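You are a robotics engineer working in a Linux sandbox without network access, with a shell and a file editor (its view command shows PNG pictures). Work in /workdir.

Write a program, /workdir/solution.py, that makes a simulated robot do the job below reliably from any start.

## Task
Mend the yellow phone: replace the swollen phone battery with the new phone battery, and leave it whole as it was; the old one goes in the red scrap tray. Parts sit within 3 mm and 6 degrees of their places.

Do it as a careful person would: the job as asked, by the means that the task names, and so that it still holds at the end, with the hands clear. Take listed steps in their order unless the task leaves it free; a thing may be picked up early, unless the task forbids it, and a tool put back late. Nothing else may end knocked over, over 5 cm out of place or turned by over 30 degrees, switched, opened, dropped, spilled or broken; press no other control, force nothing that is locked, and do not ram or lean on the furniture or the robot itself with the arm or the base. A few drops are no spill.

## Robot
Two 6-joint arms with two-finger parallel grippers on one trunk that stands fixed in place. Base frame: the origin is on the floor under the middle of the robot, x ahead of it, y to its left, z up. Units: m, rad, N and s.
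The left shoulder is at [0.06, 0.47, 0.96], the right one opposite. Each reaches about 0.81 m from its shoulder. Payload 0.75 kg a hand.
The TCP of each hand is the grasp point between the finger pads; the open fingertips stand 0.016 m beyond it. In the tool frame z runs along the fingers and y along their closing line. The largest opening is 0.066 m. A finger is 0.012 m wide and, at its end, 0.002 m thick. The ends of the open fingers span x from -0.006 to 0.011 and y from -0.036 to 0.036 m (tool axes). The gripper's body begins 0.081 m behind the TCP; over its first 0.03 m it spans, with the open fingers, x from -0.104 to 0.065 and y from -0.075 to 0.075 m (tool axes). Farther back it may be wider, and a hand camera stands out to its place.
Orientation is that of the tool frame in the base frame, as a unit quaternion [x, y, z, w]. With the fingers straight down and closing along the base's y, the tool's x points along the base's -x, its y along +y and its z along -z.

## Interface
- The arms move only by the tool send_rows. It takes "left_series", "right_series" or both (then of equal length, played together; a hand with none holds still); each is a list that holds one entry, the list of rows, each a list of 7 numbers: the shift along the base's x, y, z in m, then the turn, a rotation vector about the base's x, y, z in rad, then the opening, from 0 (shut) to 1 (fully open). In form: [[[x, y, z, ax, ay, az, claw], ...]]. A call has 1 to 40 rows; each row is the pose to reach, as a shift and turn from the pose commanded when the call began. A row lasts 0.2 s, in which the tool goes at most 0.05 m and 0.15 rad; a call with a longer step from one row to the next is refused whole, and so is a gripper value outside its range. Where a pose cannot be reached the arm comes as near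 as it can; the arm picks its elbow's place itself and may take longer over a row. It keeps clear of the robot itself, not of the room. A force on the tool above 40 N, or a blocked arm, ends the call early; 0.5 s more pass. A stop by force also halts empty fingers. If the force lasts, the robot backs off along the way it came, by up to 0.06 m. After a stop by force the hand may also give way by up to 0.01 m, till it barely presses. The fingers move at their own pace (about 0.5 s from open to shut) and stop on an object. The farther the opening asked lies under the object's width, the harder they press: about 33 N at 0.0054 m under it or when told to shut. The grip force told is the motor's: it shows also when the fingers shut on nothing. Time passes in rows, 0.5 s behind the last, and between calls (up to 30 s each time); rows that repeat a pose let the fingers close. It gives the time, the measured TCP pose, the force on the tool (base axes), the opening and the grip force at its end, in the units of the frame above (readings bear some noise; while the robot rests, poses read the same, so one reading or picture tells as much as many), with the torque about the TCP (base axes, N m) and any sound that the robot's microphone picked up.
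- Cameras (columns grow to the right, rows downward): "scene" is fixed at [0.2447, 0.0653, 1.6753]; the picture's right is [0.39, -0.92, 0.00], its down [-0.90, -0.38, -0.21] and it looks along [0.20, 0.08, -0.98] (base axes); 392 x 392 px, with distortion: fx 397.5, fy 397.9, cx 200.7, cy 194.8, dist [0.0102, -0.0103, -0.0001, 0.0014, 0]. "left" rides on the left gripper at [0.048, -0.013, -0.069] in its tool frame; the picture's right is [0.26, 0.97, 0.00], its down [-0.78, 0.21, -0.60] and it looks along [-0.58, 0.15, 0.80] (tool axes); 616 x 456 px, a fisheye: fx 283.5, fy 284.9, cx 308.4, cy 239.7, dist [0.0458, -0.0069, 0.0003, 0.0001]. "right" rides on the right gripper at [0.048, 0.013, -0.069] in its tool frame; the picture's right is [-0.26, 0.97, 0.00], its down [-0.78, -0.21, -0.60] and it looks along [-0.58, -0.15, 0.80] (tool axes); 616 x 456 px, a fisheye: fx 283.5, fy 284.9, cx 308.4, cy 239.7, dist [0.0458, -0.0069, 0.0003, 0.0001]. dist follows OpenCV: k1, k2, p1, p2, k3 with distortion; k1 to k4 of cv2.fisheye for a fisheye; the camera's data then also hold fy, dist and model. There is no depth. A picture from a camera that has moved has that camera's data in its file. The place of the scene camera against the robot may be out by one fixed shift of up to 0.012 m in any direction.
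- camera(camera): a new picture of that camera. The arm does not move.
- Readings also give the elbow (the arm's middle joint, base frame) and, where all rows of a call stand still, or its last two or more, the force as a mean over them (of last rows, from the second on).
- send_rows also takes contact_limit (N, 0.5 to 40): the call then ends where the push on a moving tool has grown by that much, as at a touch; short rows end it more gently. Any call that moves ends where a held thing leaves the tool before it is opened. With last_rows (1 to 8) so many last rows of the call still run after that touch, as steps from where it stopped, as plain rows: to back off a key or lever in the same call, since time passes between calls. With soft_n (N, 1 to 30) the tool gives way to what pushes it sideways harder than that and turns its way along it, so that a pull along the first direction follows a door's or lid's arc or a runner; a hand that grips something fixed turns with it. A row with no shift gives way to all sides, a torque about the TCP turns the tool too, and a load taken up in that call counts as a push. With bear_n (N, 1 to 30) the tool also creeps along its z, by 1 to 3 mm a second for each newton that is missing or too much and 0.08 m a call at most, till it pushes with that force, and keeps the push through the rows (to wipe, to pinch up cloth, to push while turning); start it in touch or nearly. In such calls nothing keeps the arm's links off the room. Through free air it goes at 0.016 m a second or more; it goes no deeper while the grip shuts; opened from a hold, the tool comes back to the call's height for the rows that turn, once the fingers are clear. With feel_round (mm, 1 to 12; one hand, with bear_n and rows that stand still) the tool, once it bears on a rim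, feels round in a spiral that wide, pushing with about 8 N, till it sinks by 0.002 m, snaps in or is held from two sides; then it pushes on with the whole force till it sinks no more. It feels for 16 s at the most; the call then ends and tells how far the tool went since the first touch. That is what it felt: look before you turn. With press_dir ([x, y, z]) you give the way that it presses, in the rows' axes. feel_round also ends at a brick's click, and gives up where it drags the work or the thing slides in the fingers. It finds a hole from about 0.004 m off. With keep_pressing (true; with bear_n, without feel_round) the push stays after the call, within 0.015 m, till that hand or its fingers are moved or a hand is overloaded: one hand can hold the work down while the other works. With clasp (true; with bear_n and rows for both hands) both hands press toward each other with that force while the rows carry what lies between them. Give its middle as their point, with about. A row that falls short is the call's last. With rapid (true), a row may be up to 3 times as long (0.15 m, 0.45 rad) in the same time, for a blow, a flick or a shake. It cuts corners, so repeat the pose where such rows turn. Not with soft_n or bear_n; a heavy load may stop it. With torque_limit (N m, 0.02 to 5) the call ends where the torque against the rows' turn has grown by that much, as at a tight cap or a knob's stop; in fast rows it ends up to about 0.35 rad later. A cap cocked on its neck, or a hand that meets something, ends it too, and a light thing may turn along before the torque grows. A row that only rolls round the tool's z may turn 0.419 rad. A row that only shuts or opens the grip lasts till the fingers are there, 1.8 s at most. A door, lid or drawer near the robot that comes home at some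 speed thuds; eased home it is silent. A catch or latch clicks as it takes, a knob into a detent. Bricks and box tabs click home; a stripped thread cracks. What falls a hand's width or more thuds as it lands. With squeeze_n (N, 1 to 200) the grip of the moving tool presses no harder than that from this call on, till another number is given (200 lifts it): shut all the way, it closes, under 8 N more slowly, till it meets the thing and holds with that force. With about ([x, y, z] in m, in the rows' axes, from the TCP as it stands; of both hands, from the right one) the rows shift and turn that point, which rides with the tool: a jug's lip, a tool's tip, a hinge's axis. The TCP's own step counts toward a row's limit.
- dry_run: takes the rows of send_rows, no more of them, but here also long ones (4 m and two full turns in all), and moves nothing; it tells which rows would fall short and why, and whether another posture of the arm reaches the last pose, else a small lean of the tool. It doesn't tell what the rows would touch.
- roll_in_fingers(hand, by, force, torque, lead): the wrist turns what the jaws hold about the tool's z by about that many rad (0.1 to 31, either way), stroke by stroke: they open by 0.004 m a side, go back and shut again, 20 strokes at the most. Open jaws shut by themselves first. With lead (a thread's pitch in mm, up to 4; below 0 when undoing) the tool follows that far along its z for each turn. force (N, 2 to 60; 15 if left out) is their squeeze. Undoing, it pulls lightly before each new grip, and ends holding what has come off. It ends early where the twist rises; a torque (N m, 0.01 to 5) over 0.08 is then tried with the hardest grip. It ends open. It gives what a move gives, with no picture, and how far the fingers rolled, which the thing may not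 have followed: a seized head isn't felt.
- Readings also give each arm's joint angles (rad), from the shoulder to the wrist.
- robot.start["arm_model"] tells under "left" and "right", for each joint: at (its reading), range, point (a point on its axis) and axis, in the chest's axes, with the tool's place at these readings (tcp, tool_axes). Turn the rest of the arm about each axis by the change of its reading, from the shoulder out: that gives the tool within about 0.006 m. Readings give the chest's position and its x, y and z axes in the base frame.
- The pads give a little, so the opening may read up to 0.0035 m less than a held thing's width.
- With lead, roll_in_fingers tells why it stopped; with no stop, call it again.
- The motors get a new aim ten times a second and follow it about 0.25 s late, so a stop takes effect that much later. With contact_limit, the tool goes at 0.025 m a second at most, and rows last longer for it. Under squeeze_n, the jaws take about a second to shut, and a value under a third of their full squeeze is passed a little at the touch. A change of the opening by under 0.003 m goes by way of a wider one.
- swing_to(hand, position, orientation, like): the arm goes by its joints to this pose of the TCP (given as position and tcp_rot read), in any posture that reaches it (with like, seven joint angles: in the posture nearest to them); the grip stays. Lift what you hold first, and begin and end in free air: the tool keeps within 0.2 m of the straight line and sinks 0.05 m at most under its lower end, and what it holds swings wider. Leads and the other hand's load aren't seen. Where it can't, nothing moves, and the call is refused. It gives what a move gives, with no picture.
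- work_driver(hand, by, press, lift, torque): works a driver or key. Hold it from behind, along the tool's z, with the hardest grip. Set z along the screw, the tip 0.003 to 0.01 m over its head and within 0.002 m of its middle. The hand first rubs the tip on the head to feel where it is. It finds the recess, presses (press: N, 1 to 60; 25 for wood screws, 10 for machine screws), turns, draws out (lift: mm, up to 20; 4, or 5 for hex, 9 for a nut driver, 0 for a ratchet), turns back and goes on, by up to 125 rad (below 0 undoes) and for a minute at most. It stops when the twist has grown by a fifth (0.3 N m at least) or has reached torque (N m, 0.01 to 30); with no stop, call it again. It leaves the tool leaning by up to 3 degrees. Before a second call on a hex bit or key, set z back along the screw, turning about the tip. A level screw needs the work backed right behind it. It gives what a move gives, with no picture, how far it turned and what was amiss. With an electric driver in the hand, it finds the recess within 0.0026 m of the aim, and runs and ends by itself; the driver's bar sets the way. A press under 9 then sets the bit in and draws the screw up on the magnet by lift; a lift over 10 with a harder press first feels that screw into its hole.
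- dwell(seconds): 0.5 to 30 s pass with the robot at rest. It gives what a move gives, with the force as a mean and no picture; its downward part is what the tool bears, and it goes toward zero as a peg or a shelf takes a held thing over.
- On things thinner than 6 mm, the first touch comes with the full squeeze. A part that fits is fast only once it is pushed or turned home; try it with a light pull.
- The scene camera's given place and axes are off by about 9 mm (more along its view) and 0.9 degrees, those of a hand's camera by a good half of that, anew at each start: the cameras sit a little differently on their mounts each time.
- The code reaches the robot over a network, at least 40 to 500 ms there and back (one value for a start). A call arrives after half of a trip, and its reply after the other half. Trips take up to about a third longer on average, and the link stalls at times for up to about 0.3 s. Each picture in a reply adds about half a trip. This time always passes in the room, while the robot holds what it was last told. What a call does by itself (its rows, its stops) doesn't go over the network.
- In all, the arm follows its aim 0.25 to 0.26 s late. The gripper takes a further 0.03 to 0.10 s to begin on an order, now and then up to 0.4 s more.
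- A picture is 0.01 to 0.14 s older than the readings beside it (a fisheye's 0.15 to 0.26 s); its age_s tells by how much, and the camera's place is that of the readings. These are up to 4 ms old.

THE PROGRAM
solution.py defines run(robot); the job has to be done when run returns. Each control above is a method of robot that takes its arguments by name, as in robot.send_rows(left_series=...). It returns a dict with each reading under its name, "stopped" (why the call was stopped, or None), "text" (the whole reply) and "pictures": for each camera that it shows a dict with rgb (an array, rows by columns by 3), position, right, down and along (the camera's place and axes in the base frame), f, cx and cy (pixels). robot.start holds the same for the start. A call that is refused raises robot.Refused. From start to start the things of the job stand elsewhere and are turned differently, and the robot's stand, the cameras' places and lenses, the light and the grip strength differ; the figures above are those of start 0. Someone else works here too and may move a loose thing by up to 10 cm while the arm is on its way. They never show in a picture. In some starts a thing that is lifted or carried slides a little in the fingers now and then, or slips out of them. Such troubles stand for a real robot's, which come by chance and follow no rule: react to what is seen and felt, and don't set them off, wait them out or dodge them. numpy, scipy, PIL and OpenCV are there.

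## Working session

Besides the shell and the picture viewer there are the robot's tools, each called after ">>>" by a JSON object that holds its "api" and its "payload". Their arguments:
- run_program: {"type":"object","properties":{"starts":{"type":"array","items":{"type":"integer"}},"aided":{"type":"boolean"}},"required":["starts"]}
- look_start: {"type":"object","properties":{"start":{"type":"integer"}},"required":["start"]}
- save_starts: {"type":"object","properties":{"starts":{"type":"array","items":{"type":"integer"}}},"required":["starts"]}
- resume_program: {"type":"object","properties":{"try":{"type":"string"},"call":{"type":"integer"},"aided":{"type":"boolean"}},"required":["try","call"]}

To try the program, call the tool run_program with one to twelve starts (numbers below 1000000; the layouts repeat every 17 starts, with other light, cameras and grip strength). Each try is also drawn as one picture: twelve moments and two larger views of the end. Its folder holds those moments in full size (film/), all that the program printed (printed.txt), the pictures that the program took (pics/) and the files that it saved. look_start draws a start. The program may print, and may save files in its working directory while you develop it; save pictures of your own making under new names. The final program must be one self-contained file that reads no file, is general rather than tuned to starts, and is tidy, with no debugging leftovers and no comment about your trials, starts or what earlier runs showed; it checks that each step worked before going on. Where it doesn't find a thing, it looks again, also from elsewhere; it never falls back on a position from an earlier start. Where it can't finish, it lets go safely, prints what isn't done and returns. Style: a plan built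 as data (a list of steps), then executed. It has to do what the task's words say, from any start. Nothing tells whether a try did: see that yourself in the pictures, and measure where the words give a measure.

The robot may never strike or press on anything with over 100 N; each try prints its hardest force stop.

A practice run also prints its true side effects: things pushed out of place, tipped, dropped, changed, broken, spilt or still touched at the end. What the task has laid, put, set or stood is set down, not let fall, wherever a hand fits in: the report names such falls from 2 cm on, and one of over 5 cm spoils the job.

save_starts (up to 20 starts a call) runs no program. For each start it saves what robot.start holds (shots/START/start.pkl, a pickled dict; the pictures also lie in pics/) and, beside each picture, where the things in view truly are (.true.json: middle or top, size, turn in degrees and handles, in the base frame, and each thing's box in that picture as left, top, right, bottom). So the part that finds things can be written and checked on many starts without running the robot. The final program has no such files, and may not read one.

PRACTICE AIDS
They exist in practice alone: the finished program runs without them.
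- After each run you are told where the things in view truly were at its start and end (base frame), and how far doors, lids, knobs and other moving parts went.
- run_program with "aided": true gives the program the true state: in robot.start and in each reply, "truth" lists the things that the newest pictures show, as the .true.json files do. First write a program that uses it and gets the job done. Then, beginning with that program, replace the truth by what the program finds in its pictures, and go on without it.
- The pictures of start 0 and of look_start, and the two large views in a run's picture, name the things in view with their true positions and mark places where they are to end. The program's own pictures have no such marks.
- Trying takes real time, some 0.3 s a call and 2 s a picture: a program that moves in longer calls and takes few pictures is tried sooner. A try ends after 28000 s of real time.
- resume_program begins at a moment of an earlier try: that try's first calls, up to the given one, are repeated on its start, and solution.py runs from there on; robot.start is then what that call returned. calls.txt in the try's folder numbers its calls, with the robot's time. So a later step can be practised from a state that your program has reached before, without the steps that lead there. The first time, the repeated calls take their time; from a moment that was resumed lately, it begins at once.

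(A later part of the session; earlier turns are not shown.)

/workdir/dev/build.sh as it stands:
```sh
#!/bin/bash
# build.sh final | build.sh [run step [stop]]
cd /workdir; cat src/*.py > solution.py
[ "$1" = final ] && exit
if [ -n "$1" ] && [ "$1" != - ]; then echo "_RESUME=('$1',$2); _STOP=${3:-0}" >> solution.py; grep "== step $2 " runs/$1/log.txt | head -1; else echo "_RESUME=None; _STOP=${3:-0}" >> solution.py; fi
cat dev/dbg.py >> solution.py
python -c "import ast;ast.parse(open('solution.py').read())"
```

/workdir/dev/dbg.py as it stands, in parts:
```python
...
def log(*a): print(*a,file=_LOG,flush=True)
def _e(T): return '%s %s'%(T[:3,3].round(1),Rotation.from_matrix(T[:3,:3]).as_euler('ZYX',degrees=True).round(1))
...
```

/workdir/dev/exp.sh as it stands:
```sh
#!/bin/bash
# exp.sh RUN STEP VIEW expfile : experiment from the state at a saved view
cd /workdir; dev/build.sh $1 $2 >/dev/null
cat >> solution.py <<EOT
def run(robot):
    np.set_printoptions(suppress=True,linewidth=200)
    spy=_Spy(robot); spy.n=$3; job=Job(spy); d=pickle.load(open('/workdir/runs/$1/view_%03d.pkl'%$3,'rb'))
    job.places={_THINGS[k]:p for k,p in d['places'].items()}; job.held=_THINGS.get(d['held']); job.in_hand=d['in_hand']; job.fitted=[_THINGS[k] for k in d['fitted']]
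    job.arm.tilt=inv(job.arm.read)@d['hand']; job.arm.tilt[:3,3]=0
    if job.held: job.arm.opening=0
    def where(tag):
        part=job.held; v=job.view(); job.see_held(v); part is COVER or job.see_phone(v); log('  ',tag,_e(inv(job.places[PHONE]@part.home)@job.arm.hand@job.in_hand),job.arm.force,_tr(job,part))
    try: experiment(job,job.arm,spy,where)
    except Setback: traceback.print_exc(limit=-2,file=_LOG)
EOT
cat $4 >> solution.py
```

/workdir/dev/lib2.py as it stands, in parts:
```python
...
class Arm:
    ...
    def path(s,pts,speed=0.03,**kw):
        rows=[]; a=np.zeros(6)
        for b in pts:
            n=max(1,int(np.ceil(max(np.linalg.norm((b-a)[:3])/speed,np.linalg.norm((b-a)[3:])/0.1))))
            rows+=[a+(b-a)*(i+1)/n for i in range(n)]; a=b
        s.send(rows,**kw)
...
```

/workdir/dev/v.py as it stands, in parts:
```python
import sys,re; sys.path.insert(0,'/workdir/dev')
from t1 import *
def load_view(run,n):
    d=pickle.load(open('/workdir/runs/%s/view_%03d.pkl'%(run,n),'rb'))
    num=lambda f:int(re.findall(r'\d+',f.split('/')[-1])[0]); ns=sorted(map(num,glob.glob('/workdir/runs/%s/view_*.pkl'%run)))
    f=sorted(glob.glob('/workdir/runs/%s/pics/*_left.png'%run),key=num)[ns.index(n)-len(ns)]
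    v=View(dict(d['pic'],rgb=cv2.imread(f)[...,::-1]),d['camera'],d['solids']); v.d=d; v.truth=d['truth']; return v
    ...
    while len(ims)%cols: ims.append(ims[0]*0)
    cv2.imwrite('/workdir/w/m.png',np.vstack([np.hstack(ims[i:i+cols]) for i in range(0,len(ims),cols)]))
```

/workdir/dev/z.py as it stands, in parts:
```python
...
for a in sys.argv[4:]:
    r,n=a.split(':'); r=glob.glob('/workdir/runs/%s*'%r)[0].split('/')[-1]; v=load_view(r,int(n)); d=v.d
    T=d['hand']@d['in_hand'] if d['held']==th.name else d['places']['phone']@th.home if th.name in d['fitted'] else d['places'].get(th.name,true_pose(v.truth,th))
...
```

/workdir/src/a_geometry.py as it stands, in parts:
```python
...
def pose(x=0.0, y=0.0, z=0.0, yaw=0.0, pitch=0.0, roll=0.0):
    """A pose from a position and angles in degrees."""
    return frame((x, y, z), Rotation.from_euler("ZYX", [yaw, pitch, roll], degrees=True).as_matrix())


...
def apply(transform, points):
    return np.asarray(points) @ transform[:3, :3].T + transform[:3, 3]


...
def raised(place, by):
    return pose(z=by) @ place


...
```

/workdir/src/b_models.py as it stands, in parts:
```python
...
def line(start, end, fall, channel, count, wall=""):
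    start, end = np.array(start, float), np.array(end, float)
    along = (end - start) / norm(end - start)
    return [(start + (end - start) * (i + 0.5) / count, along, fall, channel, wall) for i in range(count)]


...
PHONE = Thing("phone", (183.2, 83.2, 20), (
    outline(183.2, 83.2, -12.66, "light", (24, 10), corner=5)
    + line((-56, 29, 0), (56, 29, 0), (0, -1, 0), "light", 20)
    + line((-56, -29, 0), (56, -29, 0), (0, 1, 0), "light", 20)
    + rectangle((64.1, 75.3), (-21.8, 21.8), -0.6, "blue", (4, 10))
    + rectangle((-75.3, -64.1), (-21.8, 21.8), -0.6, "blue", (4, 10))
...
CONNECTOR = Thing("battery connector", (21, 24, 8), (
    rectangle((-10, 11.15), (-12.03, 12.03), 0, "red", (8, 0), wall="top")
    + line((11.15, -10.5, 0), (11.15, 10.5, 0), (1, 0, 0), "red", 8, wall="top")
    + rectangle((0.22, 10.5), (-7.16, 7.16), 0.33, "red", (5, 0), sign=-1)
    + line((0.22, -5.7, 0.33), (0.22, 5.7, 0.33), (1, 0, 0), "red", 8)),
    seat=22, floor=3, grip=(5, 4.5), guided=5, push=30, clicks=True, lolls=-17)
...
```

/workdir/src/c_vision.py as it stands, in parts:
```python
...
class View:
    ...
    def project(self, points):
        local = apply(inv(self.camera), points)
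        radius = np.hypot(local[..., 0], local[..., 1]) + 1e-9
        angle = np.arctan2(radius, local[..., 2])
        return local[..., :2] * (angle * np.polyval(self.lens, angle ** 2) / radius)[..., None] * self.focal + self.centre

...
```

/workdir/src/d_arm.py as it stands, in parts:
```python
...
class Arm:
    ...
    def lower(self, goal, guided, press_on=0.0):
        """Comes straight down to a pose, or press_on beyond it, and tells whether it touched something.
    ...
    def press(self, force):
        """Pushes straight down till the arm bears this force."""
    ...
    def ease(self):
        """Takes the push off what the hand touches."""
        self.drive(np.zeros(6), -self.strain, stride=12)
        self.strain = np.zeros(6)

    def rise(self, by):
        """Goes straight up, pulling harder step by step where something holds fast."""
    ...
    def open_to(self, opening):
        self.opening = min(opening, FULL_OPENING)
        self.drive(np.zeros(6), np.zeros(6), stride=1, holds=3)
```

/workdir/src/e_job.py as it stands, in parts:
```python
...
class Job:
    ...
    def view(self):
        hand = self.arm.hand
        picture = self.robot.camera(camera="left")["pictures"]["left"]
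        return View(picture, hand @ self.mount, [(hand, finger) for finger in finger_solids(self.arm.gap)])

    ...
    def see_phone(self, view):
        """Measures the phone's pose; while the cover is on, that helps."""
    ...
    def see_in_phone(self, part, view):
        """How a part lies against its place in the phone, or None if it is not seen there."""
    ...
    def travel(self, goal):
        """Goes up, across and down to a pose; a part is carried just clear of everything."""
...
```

>>> {"api": "resume_program", "payload": {"try": "018_start1", "call": 197, "aided": true}}

```text
start 1: the program ran to its end; ended at 465 s after 127 calls; force stops 0; side effects: none; picture: runs/020_start1/film.png
truly, at the start (base frame, m): new phone battery middle [0.403, 0.015, 0.778], turned -116.0 degrees; phone back cover middle [0.495, 0.138, 0.787], turned -90.0 degrees; red scrap tray top [0.545, 0.008, 0.764], turned -90.0 degrees; battery rest middle [0.403, 0.015, 0.767], turned -116.0 degrees; red scrap tray middle [0.545, 0.008, 0.774], turned -90.0 degrees; microfibre cloth middle [0.447, 0.432, 0.761], its own corners [[0.548, 0.352, 0.761], [0.529, 0.528, 0.761], [0.352, 0.51, 0.761], [0.371, 0.334, 0.761]], 100% lying open; phone repair leaflet middle [0.736, 0.227, 0.893], turned -96.0 degrees
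truly, at the end (base frame, m): phone back cover middle [0.495, 0.138, 0.787], turned -90.0 degrees; swollen phone battery middle [0.535, 0.006, 0.767], turned -112.0 degrees; red scrap tray top [0.546, 0.009, 0.764], turned -90.0 degrees; red scrap tray middle [0.546, 0.009, 0.774], turned -90.0 degrees; battery rest middle [0.403, 0.015, 0.767], turned -116.0 degrees; phone repair leaflet middle [0.736, 0.227, 0.893], turned -96.0 degrees; microfibre cloth middle [0.447, 0.432, 0.761], its own corners [[0.548, 0.352, 0.761], [0.529, 0.528, 0.761], [0.352, 0.51, 0.761], [0.371, 0.334, 0.761]], 100% lying open
```

```bash
cd /workdir; cat > dev/lg.sh <<'EOF'
#!/bin/bash
# compact log: drops steering rows and truncates fit lists
grep -v '^      [St][0-9]' /workdir/runs/$1*/log.txt | sed -E 's/( [01]\.[0-9]{2}\/[01]\.[0-9]{2})+( [01]\.[0-9]{2}\/[01]\.[0-9]{2}){2}//; s/ +/ /g; s/0000000+[0-9]//; s/99999+[0-9]//' | cut -c1-170
EOF
chmod +x dev/lg.sh; dev/lg.sh 020 | grep -v 'open\|rose'; grep -A30 'held@2[0-9][0-9]' runs/020_start1/log.txt | grep '^      t' | head -12
```

```text
== step 8 plug in the battery connector (call 197, t=0)
 loose@204 battery connector [506.9 218.2 766.6] [ 0.9 -16. -0.4] [([0.505, 0.216, 0.763], 0.0, 17)]
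 loose@207 battery connector [507.1 218.2 766.7] [ 1. -15.5 -0.2] [([0.505, 0.216, 0.763], 0.0, 17)]
 lower False [-0.8 0.4 -1. ] [-0.7 -0.6 0.1] [-1.4 0.7 2.3]
 held@217 [-3.7 0. 6. ] [ 0.2 -0. 0.8] 0.71/1.00
 held@220 [-3.9 -0. 6.3] [ 0.3 -0.3 1.1] 0.71/0.97
 phone@220 [498.9 139.7 780.2] [0.1 0. 0. ] 0.41/1.00 tilt [ 0.2 -1. 0. ]
 lower True [0.1 0.2 2.6] [0.9 0. 0.1] [-2.3 2.5 5.1]
 held@224 [-3.8 -0. 6.2] [ 0.3 -0.4 1.4] 0.71/0.97
 phone@224 [498.8 139.4 780.3] [ 0.2 -0. 0. ] 0.40/0.99 tilt [ 0.1 -0.9 0. ]
 at touch [0.2 0.3 2.4] [0.1 0. 1.2]
 press from [524.8 139.8 787.5]
 press 30 [ 2.7 -2.4 31.8] [525. 139.8 785.7] [ 0. 57. 34. 0. 0. 0.]
 held@228 [-3.9 -0. 6.3] [ 0.4 -0.8 1.1] 0.71/1.00
 phone@228 [498.8 139.6 780.3] [0.1 0. 0. ] 0.40/0.99 tilt [ 0.1 -0.9 0. ]
 pressed [0.3 0.2 0.7] [-0. -0.7 0.9]
 ease [-1.5 0.9 7.3] [524.9 139.6 785.9]
 phone@233 [498.3 139.4 780.7] [ 0.2 -0. -0. ] 0.50/1.00 tilt [ 0.3 -0.7 0. ]
 inphone battery connector [-0.4 -0. 1.4] [0.4 0.4 0.5] 1.00/1.00 [([0.517, 0.138, 0.788], 0.0, 0)]
== step 9 fit the charging coil plate (call 233, t=335)
 loose@240 charging coil plate [397.3 239. 769.6] [ 0.3 -0. 0. ] [([0.395, 0.237, 0.764], 0.0, 0)]
 loose@245 charging coil plate [397.2 239. 769.4] [0.3 0. 0. ] [([0.395, 0.237, 0.764], 0.0, 0)]
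 lower False [-1.2 0.2 -0.3] [ 0. 1. -0.1] [-2.8 1.2 1.5]
 held@257 [ 1.7 -0. 5.7] [-0.3 -0.9 -0.6] 0.85/0.89
 held@261 [1.8 0. 5.6] [-0.1 -1. -0.3] 0.85/0.82
 phone@261 [498.2 139.9 780.5] [0.2 0. 0. ] 0.68/0.98 tilt [ 0.2 -0.8 0. ]
 lower True [ 0.9 -0.5 2.9] [0.3 0.1 0.1] [-2.8 2.9 6.4]
 held@269 [ 1.7 -0. 5.7] [-0.2 -1.2 -0.7] 0.85/0.82
 phone@269 [498.1 139.7 780.6] [ 0.3 -0. -0. ] 0.66/0.97 tilt [ 0.2 -0.6 0. ]
 at touch [ 1. -0.4 3. ] [-0. 0. -0.1]
 press from [486.3 139.3 786.9]
 press 12 [ 0.5 0.2 15.4] [486. 139.3 784.3] [ 0. 32. 3. 0. 3. 0.]
 held@272 [ 1.3 -0. 6.6] [ 0. -7.6 -1.3] 0.86/0.95
 phone@272 [498.2 139.7 780.5] [ 0.3 -0. 0. ] 0.66/0.89 tilt [ 0.1 -0.6 0. ]
 pressed [ 0.3 -0.5 1.4] [-0.2 -6.2 -0.4]
 ease [ 2.3 -1.3 6.4] [485.5 139.6 784.4]
 phone@277 [498.1 139.6 780.5] [ 0.3 0. -0. ] 0.83/1.00 tilt [ 0.3 -0.7 0. ]
 inphone charging coil plate [-0.2 -0.2 1.9] [-0.3 -5.1 -0.7] 1.00/1.00 [([0.484, 0.138, 0.786], 0.0, 6)]
== step 10 snap on the back cover (call 277, t=395)
 loose@284 back cover [490.4 291.6 773.1] [ 0.1 -0. -0. ] [([0.488, 0.29, 0.767], 0.0, 0)]
 loose@287 back cover [490.7 291.5 773.1] [ 0.1 -0. 0. ] [([0.488, 0.29, 0.767], 0.0, 0)]
 lower False [-2. 0.1 0.6] [-0.4 1.1 -0.4] [-2.4 1.3 1.1]
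 held@298 [2. 0. 8.8] [ 0.3 -1.1 0.4] 0.89/1.00
 held@300 [2. 0. 8.8] [ 0.3 -1. 0.4] 0.89/1.00
 !! 311 None ['heard: snap, snap']
 lower True [ 0.2 -0. -2.1] [0.5 0.5 0.2] [-2.3 3.3 7.8]
 held@313 [1.9 0.1 9. ] [ 0.2 -1.7 -0.1] 0.89/1.00
 at touch [ 0.2 -0. -2. ] [ 0.1 -0.2 0.1]
 press from [496.2 139.5 784.6]
 press 30 [-2.1 1. 29. ] [496.3 139.6 784.4] [ 0. 65. 18. 0. 0. -6.]
 held@317 [1.9 0.1 9.1] [ 0.2 -1.4 -0. ] 0.89/1.00
 pressed [ 0.3 0.2 -2. ] [ 0.1 -0.1 -0.1]
 ease [ 1.8 -0.5 6.5] [496.1 139.6 784.4]
 phone@323 [497.9 138. 779.9] [ 0.3 -0. 0. ] tilt [-1.1 -0.6 -0. ]
 inphone back cover [ 0.4 0.9 -1.9] [ 0.1 -0.1 -1.5] 0.97/1.00 [([0.495, 0.138, 0.787], 0.0, 0)]
== step 11 take the hand away (call 323, t=461)
== end (call 324, t=465)
      t221 [-0.3 -0.4 -0.9] [ 0.5 -0.2  0. ] F [-4.4  3.1  0.4] z799.1 g22.9
      t222 [ 0.3 -0.2 -4.5] [ 0.7 -0.2  0.1] F [-2.9  2.   0.7] z790.6 g22.9
      t223 [0.1 0.2 0.9] [0.9 0.  0.1] F [-2.3  2.5  5.1] z787.5 g22.9
      t246 [ 1.2  1.7 -0.7] [ 0.1 -0.2  0.5] F [-1.1  1.   0.6] z776.3 g58.9
      t247 [1.2 0.9 0.6] [ 0.  -0.1  0.1] F [-1.5  0.7  1. ] z772.9 g58.9
      t248 [-0.1 -0.7  0.2] [-0.5  0.4 -0.1] F [-1.8 -0.2  1.5] z773.1 g58.9
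      t249 [-1.   0.3 -0.4] [-0.2  0.5  0.3] F [-2.5  1.6  0.9] z772.7 g58.9
      t250 [-0.1  0.2 -0.1] [-0.2  0.3  0. ] F [-1.5  0.2 -0.1] z772.6 g58.9
      t251 [-0.3 -0.2  0.6] [-0.2  0.4  0. ] F [-2.4  1.2  0.7] z769.2 g58.9
      t252 [ 1.1 -0.4 -0.5] [-0.2  0.3  0.4] F [-1.1  0.9  1. ] z765.5 g58.9
      t253 [-1.2  0.2 -0.9] [ 0.   1.  -0.1] F [-2.8  1.2  1.5] z763.6 g58.9
      t262 [ 1.  -1.6  3.9] [ 0.1 -0.4  0. ] F [-2.7  1.5  0.2] z805.0 g48.1
```

```bash
cd /workdir; cat > dev/r.py <<'EOF'
# r.py x0 x1 y0 y1 z scale cols run:n ... rectified top view in the phone frame
import sys; sys.path.insert(0,'/workdir/dev')
from v import *
x0,x1,y0,y1,z,sc=map(float,sys.argv[1:7]); cols=int(sys.argv[7]); ims=[]
for a in sys.argv[8:]:
    r,n=a.split(':'); r=glob.glob('/workdir/runs/%s*'%r)[0].split('/')[-1]; v=load_view(r,int(n)); P=v.d['places']['phone']
    f=[q for q in v.d.get('fits',[]) if len(q[0])==len(PHONE.edges)]
    if f: P=v.camera@max(f,key=lambda q:q[3])[1]
    X,Y=np.meshgrid(np.arange(x1,x0,-1/sc),np.arange(y1,y0,-1/sc),indexing='ij')
    px=v.project(apply(P,np.dstack([X,Y,0*X+z]))).astype(np.float32)
    im=cv2.remap(np.ascontiguousarray(v.rgb[...,::-1]),px[...,0],px[...,1],cv2.INTER_CUBIC); im=(255*np.clip(im/255,0,1)**0.6).astype(np.uint8)
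    for x in range(int(np.ceil(x0/10))*10,int(x1)+1,10): cv2.putText(im,str(x),(12,int((x1-x)*sc)+4),0,0.4,(255,255,0),1); cv2.line(im,(0,int((x1-x)*sc)),(10,int((x1-x)*sc)),(255,255,0))
    for y in range(int(np.ceil(y0/10))*10,int(y1)+1,10): cv2.putText(im,str(y),(int((y1-y)*sc)-6,22),0,0.4,(255,255,0),1); cv2.line(im,(int((y1-y)*sc),0),(int((y1-y)*sc),10),(255,255,0))
    c=apply(inv(P),v.camera[:3,3]); cv2.putText(im,'%s cam %s'%(a,c.round()),(30,im.shape[0]-8),0,0.5,(255,255,255),1); ims.append(im)
while len(ims)%cols: ims.append(ims[0]*0)
cv2.imwrite('/workdir/w/m.png',np.vstack([np.hstack(ims[i:i+cols]) for i in range(0,len(ims),cols)]))
EOF
python dev/r.py -55 45 -36 36 3 6.5 3 018:197 020:269 020:277 017:51 009_start0:0 2>/dev/null || python dev/r.py -55 45 -36 36 3 6.5 3 018:197 020:269 020:277 017:51 018:183 017:135
```

```text
(no output)
```

View /workdir/w/m.png

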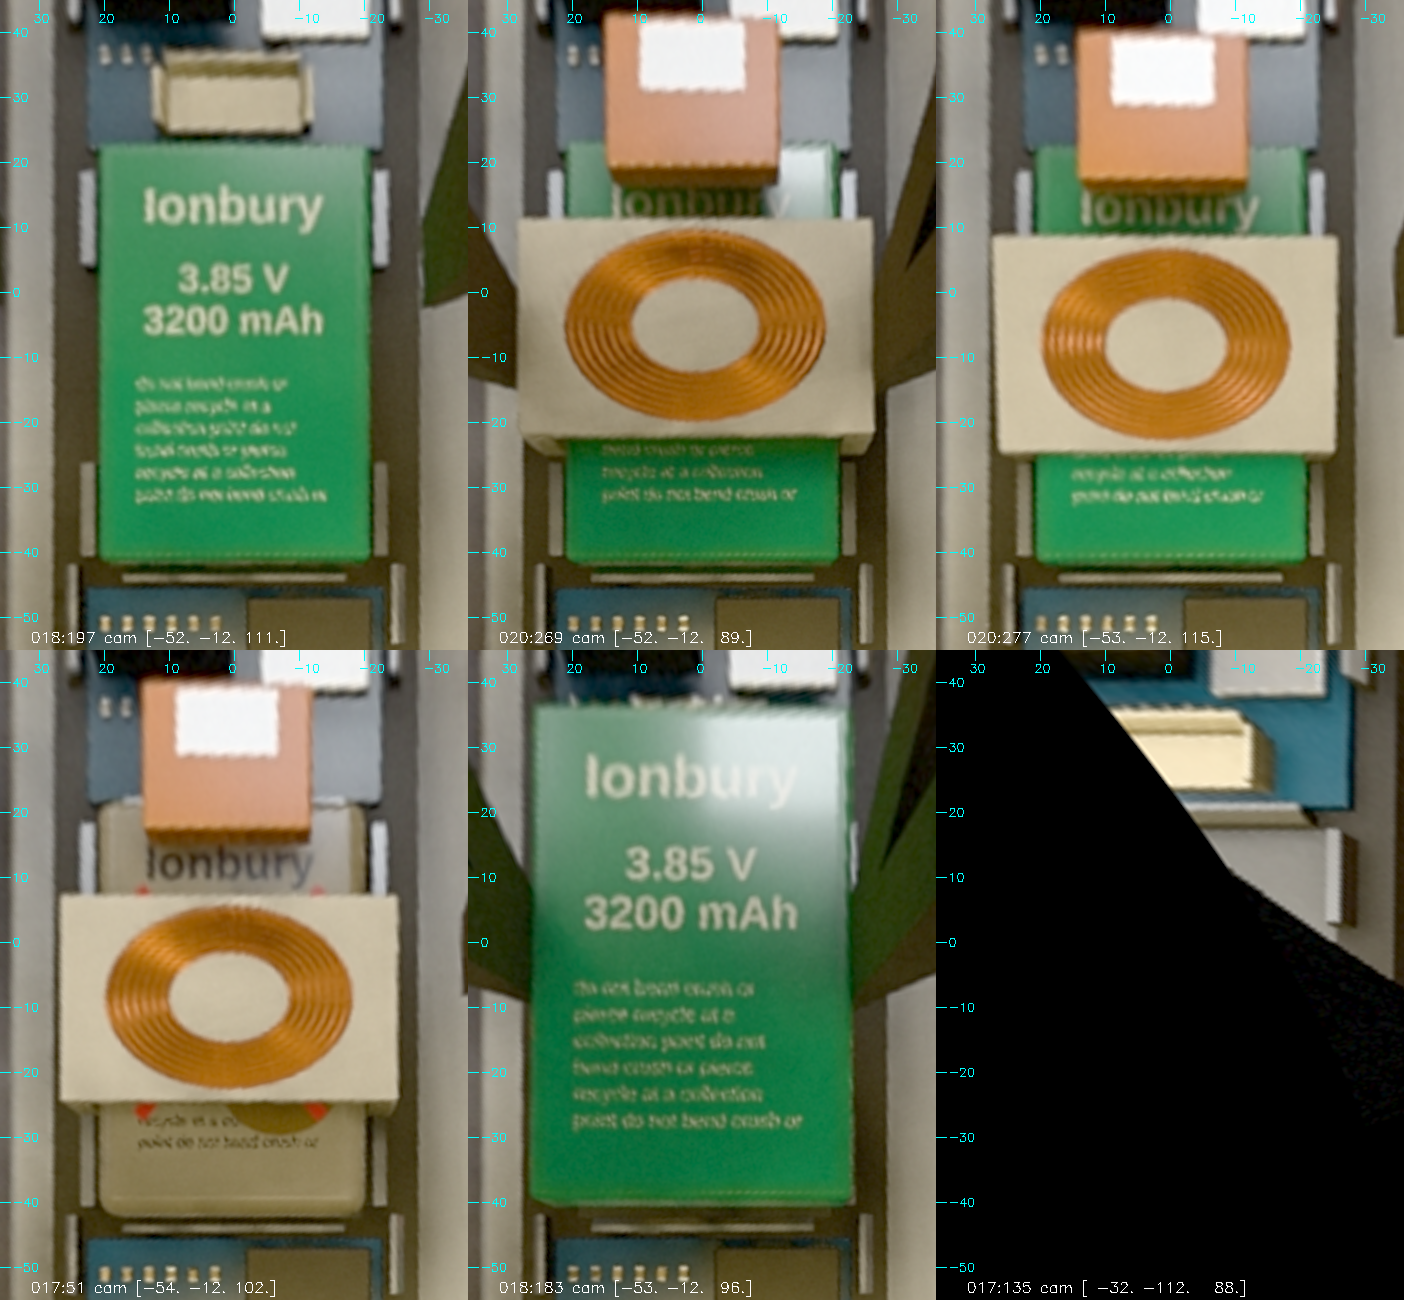

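```bash
cd /workdir; cat > dev/x2.py <<'EOF'
def experiment(job,arm,robot,where):
    part=CONNECTOR; arm.opening=arm.gap
    v=job.view(); job.see_phone(v); job.see_in_phone(part,v)
    arm.open_to(0)
    goal=job.places[PHONE]@part.home@pose(5)
    job.travel(raised(goal,12))
    arm.lower(goal,guided=2,press_on=3)
    for f in (8,12,16,20,25,30,36):
        arm.press(f); log(arm.sounds,_e(inv(goal)@arm.hand))
        if arm.sounds: break
    arm.ease(); arm.rise(20); arm.open_to(34)
    v=job.view(); job.see_phone(v); job.see_in_phone(part,v)
EOF
dev/exp.sh 020_start1 9 233 dev/x2.py
```

```text
(no output)
```

>>> {"api": "resume_program", "payload": {"try": "020_start1", "call": 233, "aided": true}}

```text
start 1: the program ran to its end; ended at 353 s after 14 calls; force stops 0; side effects: none; picture: runs/021_start1/film.png
truly, at the start (base frame, m): new phone battery middle [0.403, 0.015, 0.778], turned -116.0 degrees; phone back cover middle [0.495, 0.138, 0.787], turned -90.0 degrees; red scrap tray top [0.545, 0.008, 0.764], turned -90.0 degrees; battery rest middle [0.403, 0.015, 0.767], turned -116.0 degrees; red scrap tray middle [0.545, 0.008, 0.774], turned -90.0 degrees; microfibre cloth middle [0.447, 0.432, 0.761], its own corners [[0.548, 0.352, 0.761], [0.529, 0.528, 0.761], [0.352, 0.51, 0.761], [0.371, 0.334, 0.761]], 100% lying open; phone repair leaflet middle [0.736, 0.227, 0.893], turned -96.0 degrees
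truly, at the end (base frame, m): new phone battery middle [0.484, 0.138, 0.783], turned -90.0 degrees; charging coil plate middle [0.395, 0.237, 0.764], turned -90.0 degrees; battery connector middle [0.517, 0.138, 0.787], turned -90.0 degrees; phone back cover middle [0.488, 0.29, 0.767], turned -90.0 degrees; swollen phone battery middle [0.535, 0.006, 0.767], turned -112.0 degrees; red scrap tray top [0.546, 0.009, 0.764], turned -90.0 degrees; red scrap tray middle [0.546, 0.009, 0.774], turned -90.0 degrees; battery rest middle [0.403, 0.015, 0.767], turned -116.0 degrees; phone repair leaflet middle [0.736, 0.227, 0.893], turned -96.0 degrees; microfibre cloth middle [0.447, 0.432, 0.761], its own corners [[0.548, 0.352, 0.761], [0.529, 0.528, 0.761], [0.352, 0.51, 0.761], [0.371, 0.334, 0.761]], 100% lying open
```

```bash
cd /workdir; dev/lg.sh 021
```

```text
 phone@234 [498.6 139.2 780.3] [ 0.2 -0. -0. ] 0.50/1.00 tilt [ 0.4 -0.7 0. ]
 inphone battery connector [-0.4 -0. 1.4] [0.4 0.4 0.5] 1.00/1.00 [([0.517, 0.138, 0.788], 0.0, 0)]
 open 0 0.0 [ 0.7 -0.4 -1.7] [525.1 139.4 811.4]
 !! 240 None ['heard: snap']
 lower True [ 1.4 -0.7 0.4] [ 0.2 -0.1 0.1] [-4.3 2.4 4.7]
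 press from [527. 138.6 791.7]
 press 8 [-2. 0.1 9.6] [527. 138.7 791.6] [-0. 4. 1. 0. 0. 0.]
heard: snap [ 1.4 -0.7 0.3] [ 0.1 -0. 0.3]
 ease [-0.9 0.1 10.3] [527.1 138.6 791.6]
 rose [526.5 139.7 809.5]
 open 34 34.0 [ 1.5 -1.2 -1.4] [526.8 139.4 811.2]
 phone@247 [498.6 139.5 780.3] [0.2 0. 0. ] 0.50/1.00 tilt [ 0.3 -0.8 0. ]
 inphone battery connector [-0.1 -0.1 0.3] [0.3 0.5 0.1] 1.00/1.00 [([0.517, 0.138, 0.787], 0.0, 0)]
```

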